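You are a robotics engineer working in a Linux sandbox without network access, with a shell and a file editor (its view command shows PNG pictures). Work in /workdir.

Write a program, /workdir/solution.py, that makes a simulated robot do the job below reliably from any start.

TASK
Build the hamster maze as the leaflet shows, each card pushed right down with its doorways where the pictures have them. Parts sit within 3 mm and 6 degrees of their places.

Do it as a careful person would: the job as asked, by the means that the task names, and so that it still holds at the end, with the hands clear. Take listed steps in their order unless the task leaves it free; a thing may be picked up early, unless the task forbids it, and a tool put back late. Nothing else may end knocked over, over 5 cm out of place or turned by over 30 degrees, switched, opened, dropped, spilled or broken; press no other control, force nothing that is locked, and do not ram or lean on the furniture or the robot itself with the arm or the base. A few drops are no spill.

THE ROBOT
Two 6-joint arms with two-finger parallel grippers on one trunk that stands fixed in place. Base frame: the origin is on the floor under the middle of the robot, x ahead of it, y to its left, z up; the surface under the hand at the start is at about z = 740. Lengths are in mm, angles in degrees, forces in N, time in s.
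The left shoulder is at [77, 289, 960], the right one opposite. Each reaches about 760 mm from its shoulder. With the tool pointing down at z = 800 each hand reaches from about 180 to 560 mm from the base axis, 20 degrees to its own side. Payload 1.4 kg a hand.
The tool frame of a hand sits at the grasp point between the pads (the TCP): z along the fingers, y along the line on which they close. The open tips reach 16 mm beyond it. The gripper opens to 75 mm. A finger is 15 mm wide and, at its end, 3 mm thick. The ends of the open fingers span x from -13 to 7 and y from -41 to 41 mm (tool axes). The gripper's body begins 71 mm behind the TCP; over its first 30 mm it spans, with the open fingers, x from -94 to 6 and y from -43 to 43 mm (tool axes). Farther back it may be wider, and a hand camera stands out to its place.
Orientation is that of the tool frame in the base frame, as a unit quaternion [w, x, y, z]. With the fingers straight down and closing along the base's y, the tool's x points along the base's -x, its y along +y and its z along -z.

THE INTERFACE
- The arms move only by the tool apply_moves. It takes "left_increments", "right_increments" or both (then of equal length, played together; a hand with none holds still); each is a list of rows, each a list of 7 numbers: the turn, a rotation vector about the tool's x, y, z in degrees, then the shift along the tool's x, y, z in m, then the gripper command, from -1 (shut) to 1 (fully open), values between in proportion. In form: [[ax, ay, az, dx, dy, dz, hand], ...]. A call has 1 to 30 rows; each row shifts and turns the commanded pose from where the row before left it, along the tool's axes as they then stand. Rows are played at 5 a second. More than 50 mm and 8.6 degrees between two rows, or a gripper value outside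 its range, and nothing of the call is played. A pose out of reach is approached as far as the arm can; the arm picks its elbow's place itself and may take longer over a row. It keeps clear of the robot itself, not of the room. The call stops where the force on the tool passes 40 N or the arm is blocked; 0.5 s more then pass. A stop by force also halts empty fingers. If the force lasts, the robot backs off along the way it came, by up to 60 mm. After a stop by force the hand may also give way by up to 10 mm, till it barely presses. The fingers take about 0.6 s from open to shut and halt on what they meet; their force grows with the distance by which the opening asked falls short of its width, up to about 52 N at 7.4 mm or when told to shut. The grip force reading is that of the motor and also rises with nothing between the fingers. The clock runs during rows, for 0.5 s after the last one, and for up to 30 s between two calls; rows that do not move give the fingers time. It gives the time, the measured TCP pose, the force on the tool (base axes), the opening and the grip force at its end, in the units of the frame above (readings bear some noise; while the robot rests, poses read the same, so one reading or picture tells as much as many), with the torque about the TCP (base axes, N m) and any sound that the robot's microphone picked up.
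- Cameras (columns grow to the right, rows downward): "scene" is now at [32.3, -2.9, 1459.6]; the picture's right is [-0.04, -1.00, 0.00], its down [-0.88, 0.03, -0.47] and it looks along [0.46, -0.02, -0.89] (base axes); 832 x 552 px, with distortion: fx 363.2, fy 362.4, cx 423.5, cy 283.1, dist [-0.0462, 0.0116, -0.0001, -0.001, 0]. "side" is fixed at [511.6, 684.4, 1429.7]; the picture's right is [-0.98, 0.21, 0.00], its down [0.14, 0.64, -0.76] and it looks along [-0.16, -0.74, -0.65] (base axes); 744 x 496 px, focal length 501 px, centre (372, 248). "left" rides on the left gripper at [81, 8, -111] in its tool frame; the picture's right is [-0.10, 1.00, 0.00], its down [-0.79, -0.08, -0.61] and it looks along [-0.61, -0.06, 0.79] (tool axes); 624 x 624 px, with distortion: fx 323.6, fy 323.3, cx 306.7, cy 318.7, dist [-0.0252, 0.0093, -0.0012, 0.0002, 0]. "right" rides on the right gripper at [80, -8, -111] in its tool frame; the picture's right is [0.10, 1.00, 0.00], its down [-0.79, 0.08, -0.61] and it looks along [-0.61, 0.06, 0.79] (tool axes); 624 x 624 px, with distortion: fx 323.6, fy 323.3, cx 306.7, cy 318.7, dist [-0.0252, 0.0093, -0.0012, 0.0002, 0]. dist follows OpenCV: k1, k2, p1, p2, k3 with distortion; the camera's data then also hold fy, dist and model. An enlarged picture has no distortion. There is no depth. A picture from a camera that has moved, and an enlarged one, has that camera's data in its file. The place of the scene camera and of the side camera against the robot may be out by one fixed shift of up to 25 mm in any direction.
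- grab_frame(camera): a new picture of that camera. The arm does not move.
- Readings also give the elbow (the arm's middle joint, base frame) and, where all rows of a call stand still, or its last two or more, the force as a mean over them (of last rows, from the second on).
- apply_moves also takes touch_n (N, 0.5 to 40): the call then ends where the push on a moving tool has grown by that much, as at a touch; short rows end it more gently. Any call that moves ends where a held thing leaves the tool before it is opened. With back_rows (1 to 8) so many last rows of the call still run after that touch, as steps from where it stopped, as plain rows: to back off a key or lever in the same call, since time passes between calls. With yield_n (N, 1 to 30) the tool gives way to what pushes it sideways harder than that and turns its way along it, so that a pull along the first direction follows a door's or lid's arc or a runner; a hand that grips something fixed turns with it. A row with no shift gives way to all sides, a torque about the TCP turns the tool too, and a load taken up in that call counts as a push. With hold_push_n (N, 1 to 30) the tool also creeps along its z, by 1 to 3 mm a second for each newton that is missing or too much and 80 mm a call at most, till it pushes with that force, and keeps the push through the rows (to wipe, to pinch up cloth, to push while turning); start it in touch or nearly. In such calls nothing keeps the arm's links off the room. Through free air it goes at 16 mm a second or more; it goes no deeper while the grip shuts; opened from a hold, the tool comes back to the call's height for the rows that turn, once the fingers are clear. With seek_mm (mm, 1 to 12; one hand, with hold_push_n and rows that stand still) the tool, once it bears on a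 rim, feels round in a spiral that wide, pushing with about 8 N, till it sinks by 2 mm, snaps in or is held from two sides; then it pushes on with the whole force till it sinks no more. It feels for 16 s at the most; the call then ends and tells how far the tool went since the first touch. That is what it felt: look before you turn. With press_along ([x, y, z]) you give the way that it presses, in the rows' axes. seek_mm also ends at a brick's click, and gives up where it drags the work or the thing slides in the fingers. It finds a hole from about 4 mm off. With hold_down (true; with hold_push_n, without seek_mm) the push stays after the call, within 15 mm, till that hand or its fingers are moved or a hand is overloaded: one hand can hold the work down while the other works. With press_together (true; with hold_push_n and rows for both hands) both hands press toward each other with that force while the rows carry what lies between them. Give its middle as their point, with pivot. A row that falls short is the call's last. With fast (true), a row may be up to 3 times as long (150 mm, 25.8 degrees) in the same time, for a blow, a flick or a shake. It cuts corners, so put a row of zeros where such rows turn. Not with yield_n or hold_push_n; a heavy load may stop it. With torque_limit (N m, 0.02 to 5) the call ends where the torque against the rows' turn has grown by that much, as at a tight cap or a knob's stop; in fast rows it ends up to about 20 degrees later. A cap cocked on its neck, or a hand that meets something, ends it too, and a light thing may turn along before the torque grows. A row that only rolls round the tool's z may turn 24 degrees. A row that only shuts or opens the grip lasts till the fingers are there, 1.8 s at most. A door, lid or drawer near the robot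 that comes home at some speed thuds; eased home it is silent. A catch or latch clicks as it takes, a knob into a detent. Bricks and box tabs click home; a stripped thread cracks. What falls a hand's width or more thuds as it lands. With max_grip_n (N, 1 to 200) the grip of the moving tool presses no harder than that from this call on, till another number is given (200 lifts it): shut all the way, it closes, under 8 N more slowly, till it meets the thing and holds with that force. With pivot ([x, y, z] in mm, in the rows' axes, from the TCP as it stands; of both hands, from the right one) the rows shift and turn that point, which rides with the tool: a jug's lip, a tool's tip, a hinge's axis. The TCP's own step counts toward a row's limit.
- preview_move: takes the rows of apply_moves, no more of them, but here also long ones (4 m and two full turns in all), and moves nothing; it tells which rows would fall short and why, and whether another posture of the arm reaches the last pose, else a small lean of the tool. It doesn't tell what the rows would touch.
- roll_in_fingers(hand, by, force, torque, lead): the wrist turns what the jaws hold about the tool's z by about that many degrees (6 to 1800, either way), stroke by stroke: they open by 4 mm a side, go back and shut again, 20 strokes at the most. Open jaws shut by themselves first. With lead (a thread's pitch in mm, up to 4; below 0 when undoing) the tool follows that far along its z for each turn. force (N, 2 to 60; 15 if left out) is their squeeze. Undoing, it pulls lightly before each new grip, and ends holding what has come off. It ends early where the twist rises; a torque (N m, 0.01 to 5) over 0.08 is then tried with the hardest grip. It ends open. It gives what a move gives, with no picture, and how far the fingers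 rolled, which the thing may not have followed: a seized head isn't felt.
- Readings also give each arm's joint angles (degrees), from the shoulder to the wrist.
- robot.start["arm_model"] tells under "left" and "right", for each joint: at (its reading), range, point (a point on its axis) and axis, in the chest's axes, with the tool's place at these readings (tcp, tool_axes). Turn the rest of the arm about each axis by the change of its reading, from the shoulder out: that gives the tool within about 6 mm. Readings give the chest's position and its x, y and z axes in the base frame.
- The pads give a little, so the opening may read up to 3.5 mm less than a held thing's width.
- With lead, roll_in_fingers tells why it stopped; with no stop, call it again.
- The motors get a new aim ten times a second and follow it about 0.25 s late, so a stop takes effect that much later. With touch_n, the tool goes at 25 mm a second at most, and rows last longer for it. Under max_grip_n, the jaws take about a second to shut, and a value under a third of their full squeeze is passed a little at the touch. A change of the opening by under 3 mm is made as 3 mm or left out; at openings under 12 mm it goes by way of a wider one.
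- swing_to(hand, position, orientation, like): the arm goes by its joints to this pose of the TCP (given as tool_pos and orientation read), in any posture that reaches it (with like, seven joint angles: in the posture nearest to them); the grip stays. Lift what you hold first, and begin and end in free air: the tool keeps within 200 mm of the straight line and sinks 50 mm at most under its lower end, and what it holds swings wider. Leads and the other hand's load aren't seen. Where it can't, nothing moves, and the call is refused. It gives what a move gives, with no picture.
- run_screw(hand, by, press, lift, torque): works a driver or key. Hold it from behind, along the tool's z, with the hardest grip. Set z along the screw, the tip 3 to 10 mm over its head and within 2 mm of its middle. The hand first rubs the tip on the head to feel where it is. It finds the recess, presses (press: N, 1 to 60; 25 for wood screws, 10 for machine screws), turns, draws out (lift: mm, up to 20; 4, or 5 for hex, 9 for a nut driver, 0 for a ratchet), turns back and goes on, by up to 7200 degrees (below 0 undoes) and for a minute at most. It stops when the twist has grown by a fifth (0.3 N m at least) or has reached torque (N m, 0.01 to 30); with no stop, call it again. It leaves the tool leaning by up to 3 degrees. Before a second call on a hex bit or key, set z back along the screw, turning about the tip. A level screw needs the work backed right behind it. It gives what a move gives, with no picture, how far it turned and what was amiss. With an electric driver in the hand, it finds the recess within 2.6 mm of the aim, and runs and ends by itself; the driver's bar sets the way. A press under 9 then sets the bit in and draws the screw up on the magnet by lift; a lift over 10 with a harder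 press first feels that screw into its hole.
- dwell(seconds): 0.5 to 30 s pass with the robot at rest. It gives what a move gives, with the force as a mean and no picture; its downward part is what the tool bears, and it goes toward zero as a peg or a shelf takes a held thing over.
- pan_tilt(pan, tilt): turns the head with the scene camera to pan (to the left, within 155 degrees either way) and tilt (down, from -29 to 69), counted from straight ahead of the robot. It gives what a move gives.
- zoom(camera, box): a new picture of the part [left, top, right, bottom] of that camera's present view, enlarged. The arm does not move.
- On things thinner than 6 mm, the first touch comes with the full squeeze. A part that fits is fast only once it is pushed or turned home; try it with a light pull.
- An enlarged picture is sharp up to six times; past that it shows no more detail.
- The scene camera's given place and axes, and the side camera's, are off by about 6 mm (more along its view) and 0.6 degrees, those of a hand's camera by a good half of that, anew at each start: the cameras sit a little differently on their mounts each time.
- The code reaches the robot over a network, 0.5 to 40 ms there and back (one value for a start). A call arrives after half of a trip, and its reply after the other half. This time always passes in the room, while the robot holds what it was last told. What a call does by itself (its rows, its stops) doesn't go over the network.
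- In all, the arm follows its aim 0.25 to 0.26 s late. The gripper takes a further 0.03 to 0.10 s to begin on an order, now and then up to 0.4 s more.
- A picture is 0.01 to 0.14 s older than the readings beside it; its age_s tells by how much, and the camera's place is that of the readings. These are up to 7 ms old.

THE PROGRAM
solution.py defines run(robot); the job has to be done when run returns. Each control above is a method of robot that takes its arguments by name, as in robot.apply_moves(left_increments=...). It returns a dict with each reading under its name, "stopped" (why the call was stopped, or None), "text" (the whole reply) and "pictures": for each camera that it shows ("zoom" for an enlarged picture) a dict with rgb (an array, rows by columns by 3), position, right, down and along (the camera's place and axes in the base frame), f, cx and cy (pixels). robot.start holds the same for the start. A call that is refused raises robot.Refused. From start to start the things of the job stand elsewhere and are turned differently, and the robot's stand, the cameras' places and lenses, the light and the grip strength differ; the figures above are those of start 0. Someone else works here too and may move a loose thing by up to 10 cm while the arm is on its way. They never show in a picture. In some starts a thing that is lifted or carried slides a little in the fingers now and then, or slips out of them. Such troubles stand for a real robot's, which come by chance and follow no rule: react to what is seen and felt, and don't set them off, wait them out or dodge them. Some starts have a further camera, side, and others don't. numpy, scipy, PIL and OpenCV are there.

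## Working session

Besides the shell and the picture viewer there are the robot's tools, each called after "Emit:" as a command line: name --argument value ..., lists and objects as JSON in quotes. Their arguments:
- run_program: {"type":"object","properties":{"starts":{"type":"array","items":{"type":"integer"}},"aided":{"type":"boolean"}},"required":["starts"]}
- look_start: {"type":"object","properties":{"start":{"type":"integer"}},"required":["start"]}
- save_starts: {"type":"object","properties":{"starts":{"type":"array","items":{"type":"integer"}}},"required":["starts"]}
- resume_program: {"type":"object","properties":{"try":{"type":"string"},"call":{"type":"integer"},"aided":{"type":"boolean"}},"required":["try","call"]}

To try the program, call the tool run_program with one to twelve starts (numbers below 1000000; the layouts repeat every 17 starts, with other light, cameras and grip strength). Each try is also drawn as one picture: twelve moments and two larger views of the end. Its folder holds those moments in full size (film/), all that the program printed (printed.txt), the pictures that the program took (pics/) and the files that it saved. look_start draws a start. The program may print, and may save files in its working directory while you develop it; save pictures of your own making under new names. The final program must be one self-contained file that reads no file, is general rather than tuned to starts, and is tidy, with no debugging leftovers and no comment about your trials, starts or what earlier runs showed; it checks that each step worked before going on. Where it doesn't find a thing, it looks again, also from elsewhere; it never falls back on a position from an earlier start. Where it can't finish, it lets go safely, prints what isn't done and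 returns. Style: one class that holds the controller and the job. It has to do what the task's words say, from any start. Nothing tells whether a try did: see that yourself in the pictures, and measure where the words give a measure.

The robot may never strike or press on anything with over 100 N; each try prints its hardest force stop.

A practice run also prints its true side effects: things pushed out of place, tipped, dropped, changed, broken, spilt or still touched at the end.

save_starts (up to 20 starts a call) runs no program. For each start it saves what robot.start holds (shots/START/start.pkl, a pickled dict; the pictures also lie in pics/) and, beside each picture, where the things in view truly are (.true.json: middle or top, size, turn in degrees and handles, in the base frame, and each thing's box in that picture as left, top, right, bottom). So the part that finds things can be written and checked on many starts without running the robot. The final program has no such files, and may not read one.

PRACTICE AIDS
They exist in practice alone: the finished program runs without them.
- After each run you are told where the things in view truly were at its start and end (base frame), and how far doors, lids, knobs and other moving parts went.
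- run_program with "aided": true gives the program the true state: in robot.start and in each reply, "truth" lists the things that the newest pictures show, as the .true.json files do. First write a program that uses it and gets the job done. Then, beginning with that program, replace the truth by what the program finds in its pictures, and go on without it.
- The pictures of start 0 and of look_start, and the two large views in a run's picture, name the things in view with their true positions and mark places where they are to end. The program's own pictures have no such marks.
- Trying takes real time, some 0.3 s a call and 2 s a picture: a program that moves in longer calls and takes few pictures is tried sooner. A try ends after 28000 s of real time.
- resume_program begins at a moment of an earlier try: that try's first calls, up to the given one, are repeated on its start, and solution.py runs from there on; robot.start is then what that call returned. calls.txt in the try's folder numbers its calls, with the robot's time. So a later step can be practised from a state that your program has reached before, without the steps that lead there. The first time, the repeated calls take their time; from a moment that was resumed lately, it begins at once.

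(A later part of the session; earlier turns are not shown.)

```bash
cd /workdir && cat src/c_vision.py src/d_arm.py
```

```text
# ---------------------------------------------------------------- pictures


def make_view(picture):
    """A picture with its lens; camera is the camera's pose, and screen what stands in its way."""
    left, _, right = np.linalg.svd(np.transpose([picture["right"], picture["down"], picture["along"]]))
    rgb = np.asarray(picture["rgb"], np.float32)
    camera = pose(picture["position"], left @ right)
    return Bag(rgb=rgb, smooth=cv2.GaussianBlur(rgb, (0, 0), 0.7), camera=camera, given=camera,
               focal=np.array([picture["f"], picture.get("fy", picture["f"])]), screen=shape(), maps={},
               centre=np.array([picture["cx"], picture["cy"]]) - 0.5, lens=np.array(picture.get("dist", [0] * 5), float))


def pixels(view, local):
    """Pixels of points given in the camera's axes."""
    depth = np.maximum(local[..., 2], 1e-3)
    x, y = np.clip(local[..., 0] / depth, -2, 2), np.clip(local[..., 1] / depth, -2, 2)
    k1, k2, p1, p2, k3 = view.lens
    r = x * x + y * y
    gain = 1 + r * (k1 + r * (k2 + r * k3))
    bent = [x * gain + 2 * p1 * x * y + p2 * (r + 2 * x * x), y * gain + p1 * (r + 2 * y * y) + 2 * p2 * x * y]
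    return np.stack(bent, -1) * view.focal + view.centre


def project(view, points):
    return pixels(view, apply(inv(view.camera), points))


def rays(view, spots):
    matrix = np.array([[view.focal[0], 0, view.centre[0]], [0, view.focal[1], view.centre[1]], [0, 0, 1]])
    flat = cv2.undistortPoints(np.reshape(spots, (-1, 1, 2)).astype(float), matrix, view.lens)[:, 0]
    return unit(np.c_[flat, np.ones(len(flat))] @ view.camera[:3, :3].T)


def on_level(view, spots, z):
    """Where the rays through pixels meet a level plane."""
    eye, along = view.camera[:3, 3], rays(view, spots)
    return eye + along * ((z - eye[2]) / np.minimum(along[:, 2], -1e-3))[:, None]


def within(view, spots, margin=4):
    return ((spots > margin) & (spots < np.array(view.rgb.shape[1::-1]) - 1 - margin)).all(-1)


def sample(image, spots):
    """Values of an image between its pixels."""
    flat = spots.reshape(-1, 2).astype(np.float32)
    padded = np.resize(flat, (len(flat) // 1024 + 1, 1024, 2))
    values = cv2.remap(image, padded, None, cv2.INTER_LINEAR, borderMode=cv2.BORDER_REPLICATE)
    return values.reshape(-1, *image.shape[2:])[:len(flat)].reshape(spots.shape[:-1] + image.shape[2:])


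def in_sight(view, body, frame, limit=1500):
    """Edge samples of a shape at a pose that the view shows: points and runs in the shape's frame."""
    eye = apply(inv(frame), view.camera[:3, 3])
    sight = unit(body.points - eye)
    across = np.cross(body.runs, sight)
    points = body.points + unit(across) * body.radii[:, None]
    chosen = np.nonzero(within(view, project(view, apply(frame, points))) & (np.linalg.norm(across, axis=1) > 0.2))[0]
    chosen = chosen[~hidden(view.camera[:3, 3], apply(frame, points[chosen]), view.screen, 0)]
    chosen = chosen[~hidden(eye, points[chosen], body)]
    if len(chosen) > limit:
        chosen = chosen[np.linspace(0, len(chosen) - 1, limit).astype(int)]
    return points[chosen], body.runs[chosen]


def traces(view, frame, points, runs):
    """Pixels of edge samples, and the normals of their edges in the picture."""
    spots = project(view, apply(frame, points))
    along = unit(project(view, apply(frame, points + runs * 0.5)) - spots)
    return spots, along[:, ::-1] * [1, -1]


def find_steps(view, spots, normals, reach):
    """Offsets along the normals to the likeliest step in colour, and how clear each is (0 to 1)."""
    offsets = np.arange(-np.ceil(reach) - 2, np.ceil(reach) + 2.1, 0.5 if reach < 5 else 1)
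    step = offsets[1] - offsets[0]
    grid = (spots[:, None, None] + normals[:, None, None] * offsets[:, None, None]
            + (normals[:, ::-1] * [1, -1])[:, None, None] * np.arange(-2, 3)[:, None])
    profile = sample(view.smooth, grid).mean(2)
    span = round(1 / step)
    change = profile[:, 2 * span:] - profile[:, :-2 * span]
    level = (profile[:, 2 * span:] + profile[:, :-2 * span]).mean(2) / 2
    strength = np.linalg.norm(change, axis=2) / np.sqrt(level + 15)
    offsets = offsets[span + 1:-span - 1]
    before, here, after = strength[:, :-2], strength[:, 1:-1], strength[:, 2:]
    peaks = (here > before) & (here >= after) & (np.abs(offsets) <= reach)
    clear = peaks * np.clip((here - 0.5) / 2.5, 0, 1)
    best = np.argmax(clear * here**0.3 * np.exp(-(offsets / reach)**2), 1)
    rows = np.arange(len(spots))
    before, here, after = before[rows, best], here[rows, best], after[rows, best]
    fine = np.clip((before - after) / (2 * (before + after - 2 * here) - 1e-9), -0.5, 0.5)
    return offsets[best] + fine * step, clear[rows, best]


def fit_edges(views, body, start, spread, reaches, pivot=(0, 0, 0), limit=1500):
    """Fit a shape's pose to the edges in pictures.

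    spread is the doubt about the starting pose (three shifts, three turns about the pivot, in the shape's
    axes), and reaches are the search widths in pixels, round by round. Gives the pose, the share and
    number of edge samples that were found in place, whether too few were in sight, and the doubt that is left.
    """
    anchor, step = start @ pose(pivot), np.zeros(6)
    prior = np.diag(1 / np.square(spread))
    frame, seen, last = start, [], np.full(6, np.inf)
    for reach in reaches:
        if np.abs(step - last).max() > 1:
            seen, last = [in_sight(view, body, frame, limit) for view in views], step.copy()
        slopes, misses, weights = [np.zeros((0, 6))], [np.zeros(0)], [np.zeros(0)]
        trials = [anchor @ nudge(step + 0.01 * axis) @ inv(pose(pivot)) for axis in np.eye(6)]
        for view, (points, runs) in zip(views, seen):
            if len(points):
                spots, normals = traces(view, frame, points, runs)
                offsets, clear = find_steps(view, spots, normals, reach)
                moves = np.array([project(view, apply(trial, points)) - spots for trial in trials])
                slopes.append(np.einsum("knj,nj->nk", moves, normals) / 0.01)
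                misses.append(offsets)
                weights.append(clear)
        slopes, misses, weights = np.vstack(slopes), np.concatenate(misses), np.concatenate(weights)
        change, scale = np.zeros(6), max(0.5, reach / 4)
        for width in (3 * scale, 2 * scale, scale, scale):
            trust = weights / (1 + ((misses - slopes @ change) / width)**2)**2 / (2 * scale)**2
            normal = slopes.T @ (slopes * trust[:, None]) + prior
            change = np.linalg.solve(normal, slopes.T @ (trust * misses) - prior @ step)
        step = step + change
        frame = anchor @ nudge(step) @ inv(pose(pivot))
    found = np.minimum(1, 2 * weights) * (np.abs(misses - slopes @ change) < reaches[-1] / 2)
    return Bag(pose=frame, share=found.sum() / max(1, len(found)), count=found.sum(), blind=len(found) < 25, step=step,
               doubt=np.sqrt(np.diag(np.linalg.inv(normal))))


def edge_maps(view, width):
    """For six directions of the normal, how near each pixel lies to such an edge (1 on it)."""
    if width in view.maps:
        return view.maps[width]
    dx, dy = (cv2.Sobel(view.smooth, cv2.CV_32F, *order) / 4 for order in ((1, 0), (0, 1)))
    xx, xy, yy = (cv2.blur((a * b).sum(2), (5, 5)) for a, b in ((dx, dx), (dx, dy), (dy, dy)))
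    direction = np.arctan2(2 * xy, xx - yy) / 2
    strong = np.hypot(2 * xy, xx - yy) / (view.smooth.mean(2) + 15) > 4
    maps = []
    for k in range(6):
        aligned = np.cos(2 * (direction - k * np.pi / 6)) > 0.6
        distance = cv2.distanceTransform((~(strong & aligned)).astype(np.uint8), cv2.DIST_L2, 3)
        maps.append(np.exp(-(np.minimum(distance, 50) / width)**2))
    view.maps[width] = np.array(maps)
    return view.maps[width]


def edge_scores(view, body, start, trials, width):
    """How well a shape's edges meet the picture's at each of many poses near a start (0 to 1)."""
    points, runs = in_sight(view, body, start, 350)
    if len(points) < 10:
        return np.zeros(len(trials))
    normals = traces(view, start, points, runs)[1]
    bins = np.round(np.arctan2(normals[:, 1], normals[:, 0]) / (np.pi / 6)).astype(int) % 6
    spots = pixels(view, carried(inv(view.camera) @ np.asarray(trials), points))
    inside = within(view, spots, 0)
    column, row = np.moveaxis(np.where(inside[..., None], np.round(spots), 0).astype(int), -1, 0)
    return np.where(inside, edge_maps(view, width)[bins, row, column], 0.3).mean(1)


def board_green(rgb):
    red, green, blue = np.moveaxis(rgb + 4, -1, 0)
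    return (green > 1.04 * red) & (green > 0.98 * blue) & (blue > 0.55 * green) & (green < 2 * red) & (green > 25)


def plan_view(view, mask, z, low, high, cell):
    """A mask as it falls on a level plane, between two corners; rows run along x and columns along y."""
    x, y = np.meshgrid(*(np.arange(a, b, cell) for a, b in zip(low, high)), indexing="ij")
    spots = project(view, np.stack([x, y, np.full(x.shape, z)], -1))
    return np.where(within(view, spots), sample(mask.astype(np.float32), spots), 0).astype(np.float32)


def board_poses(view, z):
    """Likely poses of the board in a picture, from its green around the maze."""
    cell, low = 6, (-100, -900)
    green = plan_view(view, board_green(view.smooth), z, low, (1100, 900), cell)
    x, y = np.meshgrid(np.arange(-330, 331, cell), np.arange(-480, 481, cell), indexing="ij")
    found = []
    for angle in range(-24, 25, 2):
        u, v = np.abs(np.moveaxis(apply(spin(2, -angle), np.stack([x, y, 0 * x], -1)), -1, 0)[:2])
        pattern = np.where((u < 150) & (v < 390), 1, -1.0 * ((u < 190) & (v < 430))) - 2 * ((u < 110) & (v < 120))
        _, score, _, (column, row) = cv2.minMaxLoc(cv2.matchTemplate(green, pattern.astype(np.float32), cv2.TM_CCORR))
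        found.append((-score, angle, low[0] + 330 + row * cell, low[1] + 480 + column * cell))
    return [shift(x, y, z) @ spin(2, angle) for _, angle, x, y in sorted(found)[:3]]


def search(view, body, start, trials, spread, width, pivot=(0, 0, 0), enough=0.75, count=4):
    """Fit a shape from the best few trial poses that differ; gives the best fit."""
    fits, tried = [], []
    for trial in np.asarray(trials)[np.argsort(-edge_scores(view, body, start, trials, width))]:
        if all(np.abs(gap(trial, other) / spread).max() > 0.5 for other in tried):
            tried.append(trial)
            fits.append(fit_edges([view], body, trial, spread, [2.5 * width, 1.5 * width, 5, 3, 2, 2], pivot, 800))
            if len(fits) == count or fits[-1].share > enough:
                break
    return max(fits, key=lambda fit: fit.share)


def likely_poses(view, body, anchor, covariance):
    """Poses of a shape that meet a picture best, drawn from a doubt about an anchor and narrowed round by round."""
    chance, steps = np.random.default_rng(0), np.zeros((1, 6))
    for share, width in ((1, 9), (0.4, 6), (0.15, 4)):
        scatter = chance.normal(size=(len(steps), 1800 // len(steps), 6)) @ np.linalg.cholesky(covariance).T
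        steps = (steps[:, None] + share * scatter).reshape(-1, 6)
        trials = np.array([anchor @ nudge(step) @ inv(anchor) for step in steps])
        best = np.argsort(-edge_scores(view, body, np.eye(4), trials, width))[:30]
        steps = steps[best]
    return trials[best]


def fit_kit(view, kit, tool, covariance):
    """The kit's pose in a hand's picture, given the doubt about the hand; a weak fit is tried again from round about."""
    doubt, pivot = np.sqrt(np.diag(covariance)), tool[:3, 3]
    spread = np.repeat([2 + 2 * doubt[:3].max(), 0.6 + 2 * doubt[3:].max()], 3)
    fits = [fit_edges([view], kit, np.eye(4), spread, [10, 6, 4, 3, 2, 2], pivot)]
    for wide in (1.2, 2):
        if max(fit.share for fit in fits) < 0.78:
            trials = likely_poses(view, kit, tool, wide**2 * (covariance + np.diag([9, 9, 9, 0.5, 0.5, 0.5])))
            fits.append(search(view, kit, np.eye(4), trials, np.maximum(spread, [8, 8, 8, 2, 2, 2]), 4, pivot, 0.78))
    for step in np.vstack([np.eye(3), -np.eye(3)]) * 4:
        best = max(fits, key=lambda fit: fit.share)
        if best.share < 0.78:
            fits.append(fit_edges([view], kit, pose(step) @ best.pose, spread + 2, [6, 5, 4, 3, 2, 2], pivot))
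    return max(fits, key=lambda fit: fit.share)


def scale_at(view, point):
    """Pixels to the mm at a point."""
    return view.focal[0] / max(40, apply(inv(view.camera), point)[2])


def reaches_at(scale, widest):
    """Search widths in pixels, round by round, from so many mm down."""
    return np.maximum(2, scale * np.geomspace(widest, 0.6, 6))


def wary(view, start, found, middle):
    """A found pose, less its shift from the start along a flat line of sight, which a picture tells poorly."""
    sight = unit(apply(start, middle) - view.camera[:3, 3])
    flat = unit(sight * [1, 1, 0])
    along = flat @ (apply(found, middle) - apply(start, middle))
    return pose(-flat * along * np.interp(-sight[2], [0.25, 0.6], [1, 0])) @ found


def fit_racked(view, part):
    """Fit a card or the flag in its rack, where it may lean to either side."""
    fits = [fit_edges([view], part.shape, part.pose @ spin(0, tilt), [1, 0.5, 0.2, 2, 0.1, 0.3], (6, 4, 3, 2, 2), part.middle)
            for tilt in RACK_TILTS]
    return max(fits, key=lambda fit: fit.share + 0.08 * (fit is fits[0]))


def cup_purple(view):
    red, green, blue = np.moveaxis(view.smooth + 4, -1, 0)
    return ((red > 1.2 * green) & (blue > 1.15 * green) & (blue > 0.62 * red) & (red > 24)).astype(np.float32)


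def hurdle_paint(view):
    """The hurdles' orange (2) and their white (1), which is bluer than what lies round it."""
    red, green, blue = np.moveaxis(view.smooth + 4, -1, 0)
    span = min(151, int(30 * scale_at(view, on_level(view, np.array(red.shape[::-1]) / 2, 0)[0])) | 1)
    around = cv2.morphologyEx(blue, cv2.MORPH_OPEN, np.ones((span, span), np.uint8))
    white = (blue > 1.25 * around) & (blue > 0.66 * red) & (red > 0.95 * green) & (blue > 60) & (green > 0.8 * blue)
    return np.maximum(white, 2 * ((red > 1.85 * green) & (green > 1.2 * blue) & (red > 50))).astype(np.float32)


def paint_map(view, part):
    if part.paint not in view.maps:
        view.maps[part.paint] = part.paint(view)
    return view.maps[part.paint]


def sightings(view, part, painted, low, high, count):
    """Points between two corners where the view shows the most of a part's paint that no known thing accounts for."""
    cell, level, eye = 2, 9, view.camera[:3, 3]
    plan = cv2.morphologyEx(plan_view(view, paint_map(view, part), level, low, high, cell), cv2.MORPH_OPEN, np.ones((2, 2), np.uint8))
    cells = np.argwhere(plan > 0)
    points = np.c_[cells * cell + low, np.full(len(cells), level)]
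    on_board, on_table = (eye + (points - eye) * (z - eye[2]) / (level - eye[2]) for z in (0, TABLE))
    on_label = (np.abs(on_board[:, :2] - [-136, 310]) < [13, 64]).all(1)
    plan[tuple(cells[on_label].T)] *= np.where(plan[tuple(cells[on_label].T)] > 1.2, 1, 0.15)
    plan[tuple(cells[hidden(eye, points, view.screen, 2) | hidden(eye, on_table, painted, 3)].T)] = 0
    density, found = cv2.GaussianBlur(plan, (0, 0), 9 / cell), []
    while len(found) < count and density.max() > 0.1:
        row, column = np.unravel_index(density.argmax(), density.shape)
        found.append(np.array([low[0] + row * cell, low[1] + column * cell, level]))
        cv2.circle(density, (int(column), int(row)), 26 // cell, 0, -1)
    return found


def paint_cover(view, part, points):
    """Share of some points that show a part's paint."""
    spots = project(view, points)
    return np.where(within(view, spots, 0), np.minimum(1, sample(paint_map(view, part), spots)), 0.3).mean(-1)


def can_rest(part, frames, relief, give):
    """At which of some poses a part would stay: not sunk into anything, and borne all round its middle."""
    points = carried(frames, part.skin)
    result = headroom(relief, points, -3).min(1) > -give
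    touching = headroom(relief, points[result], 3) < give
    around = np.array([spin(2, angle)[:3, 0] for angle in range(0, 360, 45)]).T
    spans = (points[result] - carried(frames[result], part.middle[None])) @ around
    result[result] = np.where(touching[..., None], spans, -9).max(1).min(1) > -1
    return result


def locate(view, part, point, relief):
    """The poses that a loose part seen about a point may have, best first, from all the ways in which it can rest."""
    spot, scale, trials = project(view, point), scale_at(view, point), []
    grid = np.array([shift(x, y) for x in range(-14, 15, 2) for y in range(-14, 15, 2)])
    for rest, level in itertools.product(part.rests, (TABLE, 0, FLOOR)):
        start = pose(on_level(view, spot, level - apply(rest, part.skin)[:, 2].min())[0]) @ rest
        borne = part.skin[apply(rest, part.skin)[:, 2].argmin()] if leaning(part, rest) else part.middle
        below = carried(grid @ start, borne[None])[:, 0] * [1, 1, 0] + [0, 0, level]
        frames = (grid @ start)[(headroom(relief, below, 3) < 1) & (headroom(relief, below, -3) > -1)]
        frames = frames[can_rest(part, frames, relief, 2)] if len(frames) else frames
        if len(frames):
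            scores = edge_scores(view, part.shape, start, frames, round(1 + 1.2 * scale))
            scores += 0.5 * paint_cover(view, part, carried(frames, part.core))
            trials.append((scores.max() - 0.1 * leaning(part, rest), frames[scores.argmax()]))
    trials = distinct(part, [Bag(score=score, pose=frame) for score, frame in trials], 9, 12)
    fits = [refine(view, part, trial.pose, 3) for trial in trials]
    fits += [] if part.pose is None else [refine(view, part, part.pose, 3)]
    flip = pose(part.middle) @ spin(0, 180) @ pose(-part.middle)
    fits += [refine(view, part, fit.pose @ flip, 2) for fit in distinct(part, fits, 6, 2)]
    fits = [polish(view, part, fit) for fit in distinct(part, fits, 6, 5)]
    for fit in fits:
        fit.score -= 0.2 * (not can_rest(part, fit.pose[None], relief, 2.5)[0]) + part.rarely_upturned * (fit.pose[2, 2] < -0.9)
    return distinct(part, fits, 6, 4)


def distinct(part, fits, apart, count):
    """The best few of some fits whose poses are so many mm apart."""
    kept = []
    for fit in sorted(fits, key=lambda fit: -fit.score):
        if len(kept) < count and all(unlike(part, fit.pose, other.pose) > apart for other in kept):
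            kept.append(fit)
    return kept


def leaning(part, frame):
    """Whether a part at a pose lies on none of its faces."""
    return np.abs((frame @ part.twins)[:, 2, :3]).max() < np.cos(np.radians(6))


def laid_flat(view, part, frame):
    """A nearly flat pose made quite flat, and moved along the line of sight onto the nearest level."""
    frame = max(frame @ part.twins, key=lambda twin: np.abs(twin[2, :3]).max())
    middle, up = apply(frame, part.middle), frame[:3, :3] @ np.round(frame[2, :3])
    flat = pose(rotation=turn(np.degrees(np.cross(up, (0, 0, 1)))) @ frame[:3, :3]) @ pose(-part.middle)
    height = -apply(flat, part.skin)[:, 2].min()
    level = min((TABLE, 0, FLOOR), key=lambda level: abs(level + height - middle[2]))
    return pose(on_level(view, project(view, middle), level + height)[0]) @ flat


def unlike(part, frame, other):
    """The most by which a part's points differ between two poses, in mm."""
    return np.linalg.norm(carried(frame @ part.twins, part.skin) - apply(other, part.skin), axis=-1).max(1).min()


def refine(view, part, start, doubt):
    """Fit a loose part near a pose; one that lies flat stays so. The score also counts its paint."""
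    middle = pose(apply(start, part.middle))
    body, scale = moved(inv(middle) @ start, part.shape), scale_at(view, middle[:3, 3])
    free = leaning(part, start)
    spread = np.array([1, 1, 1, 3, 3, 3] if free else [1, 1, 0.1, 0.05, 0.05, 3]) * doubt
    fit = fit_edges([view], body, middle, spread, reaches_at(scale, 1.2 * doubt))
    fit.pose = middle @ nudge(fit.step * (1 if free else [1, 1, 0, 0, 0, 1])) @ inv(middle) @ start
    if free and not leaning(part, fit.pose):
        return refine(view, part, laid_flat(view, part, fit.pose), 1.5)
    core = apply(fit.pose, part.core)
    core = core[~hidden(view.camera[:3, 3], core, view.screen)]
    fit.cover = paint_cover(view, part, core) if len(core) else 0
    fit.score = fit.share * fit.count / (fit.count + 12) + 0.3 * fit.cover - 0.1 * free
    return fit


def polish(view, part, fit):
    """Try a weak fit again from all round, as it may have caught on the wrong edges."""
    starts = [shift(*spin(2, angle)[:2, 0] * 2.5) @ fit.pose for angle in range(0, 360, 60) if fit.share < 0.75]
    return max([fit] + [refine(view, part, start, 1.5) for start in starts], key=lambda fit: fit.score)

# ---------------------------------------------------------------- what the readings miss
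# An arm's errors: its mount (6), joint offsets (6), sag (6), play (6) and a local rest at the tool (6).

FRICTION = np.array([0.45, 1.35, 1.0, 1.3, 1.25, 0.85])
SCATTER = np.array([0.05, 0.3, 0.22, 0.15, 0.15, 0.12])
PLAY = np.array([0.2, 0.05, 0.02, 0.08, 0.17, 0.07])
SAG = np.array([0, 0.05, 0.02, 0.5, 0.3, 0])
BLOCKED = 9.0
ROUGHLY = np.array([2.5, 2, 5, 2, 2, 2])
POISED, PARKED = np.array([-8.0, -12, 112, 68, 90, -8]), np.array([0.0, -10, 80, 45, 90, 0])
LOCAL_DOUBT = np.array([0.6, 0.6, 0.6, 0.17, 0.17, 0.17])
ERROR_DOUBT = np.r_[[9] * 3, [1.2] * 3, [2.5] * 6, SAG * 0.6, PLAY * 0.5, LOCAL_DOUBT]


def new_arm(hand):
    return Bag(hand=hand, base=np.eye(4), errors=np.r_[np.zeros(12), SAG, np.zeros(12)],
               covariance=np.diag(ERROR_DOUBT**2), friction=np.array([-FRICTION, FRICTION]), slack=np.zeros(6),
               joints=None, aim=None, width=75.0, grip=1.0, mount=None, seen_at=np.zeros(6), held=None, hold=None,
               shunned=[])


def weight_torques(hand, joints):
    """Torque of the arm's own weight on each joint, in N m."""
    angles = np.radians(np.moveaxis(joints, -1, 0))
    fore, pitch = angles[1] + angles[2], angles[1] + angles[2] + angles[3]
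    wrist = (1.05 + 0.52 * np.sin(angles[4])) * np.sin(pitch)
    elbow = 4.95 * np.sin(fore) - 1.44 * np.cos(fore) + wrist
    sway = -0.52 * np.cos(angles[4]) * np.cos(pitch)
    return np.stack([0 * fore, 8.5 * np.sin(angles[1]) + elbow, elbow, wrist, sway, 0 * fore], -1)


def joint_errors(arm, joints, errors):
    return errors[6:12] + errors[12:18] * weight_torques(arm.hand, joints) + errors[18:24] * arm.slack


def arm_mount(arm, errors):
    shoulder = shift(60, 300 * SIDES[arm.hand], 960)
    return arm.base @ shoulder @ nudge(errors[:6]) @ inv(shoulder)


def tool_at(arm, joints=None, errors=None):
    """True pose of the tool in the kit's frame, by default as the arm stands."""
    joints, errors = arm.joints if joints is None else joints, arm.errors if errors is None else errors
    return arm_mount(arm, errors) @ forward(arm.hand, joints + joint_errors(arm, joints, errors)) @ nudge(errors[24:])


def joints_for(arm, tools):
    """Joint readings that bring the tool to true poses, and the leeway there (mm; a degree counts as 2)."""
    true, reach = inverse(arm.hand, inv(arm_mount(arm, arm.errors)) @ tools @ inv(nudge(arm.errors[24:])))
    joints = true - joint_errors(arm, true - joint_errors(arm, true, arm.errors), arm.errors)
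    limits = np.minimum(np.minimum(joints, true) - JOINT_LOW, JOINT_HIGH - np.maximum(joints, true)).min(-1)
    return joints, np.min([reach, spare_reach(joints[..., 2]), 2 * limits], 0)


def body_room(arm, joints, width):
    """How far a hand keeps from the robot's platform and from its own shoulder, both as read and in truth."""
    both = np.array([joints, joints + joint_errors(arm, joints, arm.errors)])
    points = carried(forward(arm.hand, both), hand_corners(width))
    column = [(60, 300 * SIDES[arm.hand], z) for z in (872, 1000)]
    platform, shoulder = (np.linalg.norm(points - points.clip(*box), axis=-1) for box in (PLATFORM, column))
    return np.minimum(platform, shoulder - 68).min((0, -1))


def shunning(arm, joints):
    """What it costs to go again to about a posture that has led to a setback."""
    return sum(8 * np.exp(-np.square(joints - other).sum(-1) / 20**2) for other in arm.shunned)


def dipped(arm, joints, point, z):
    """Joint angles with the shoulder alone turned so that a point of the tool comes to a height."""
    for _ in range(2):
        here, there = ((tool_at(arm, joints + [0, k, 0, 0, 0, 0]) @ point)[2, 3] for k in (0, 1))
        joints = joints + [0, (z - here) / (there - here), 0, 0, 0, 0]
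    return joints


def foresee(arm):
    """Let the local rest fade with the way gone since the last look; gives slopes and doubt of the tool's pose."""
    kept = 0.9 * np.exp(-size(arm.joints - arm.seen_at) / 15)
    fade = np.r_[np.ones(24), [kept] * 6]
    arm.errors, arm.seen_at = arm.errors * fade, arm.joints
    arm.covariance = arm.covariance * np.outer(fade, fade) + np.diag((1 - fade**2) * ERROR_DOUBT**2)
    slopes = slopes_of(lambda errors: tool_at(arm, errors=errors), arm.errors)
    return slopes @ arm.covariance @ slopes.T


def learn(arm, tool, doubt):
    """Kalman step of an arm's errors toward a tool pose that a picture has shown."""
    errors = arm.errors
    for _ in range(2):
        slopes = slopes_of(lambda values: tool_at(arm, errors=values), errors)
        miss = gap(tool_at(arm, errors=errors), tool) + slopes @ (errors - arm.errors)
        gain = arm.covariance @ slopes.T @ np.linalg.inv(slopes @ arm.covariance @ slopes.T + np.diag(doubt**2))
        errors = arm.errors + gain @ miss
    arm.errors, arm.covariance = errors, arm.covariance - gain @ slopes @ arm.covariance
```

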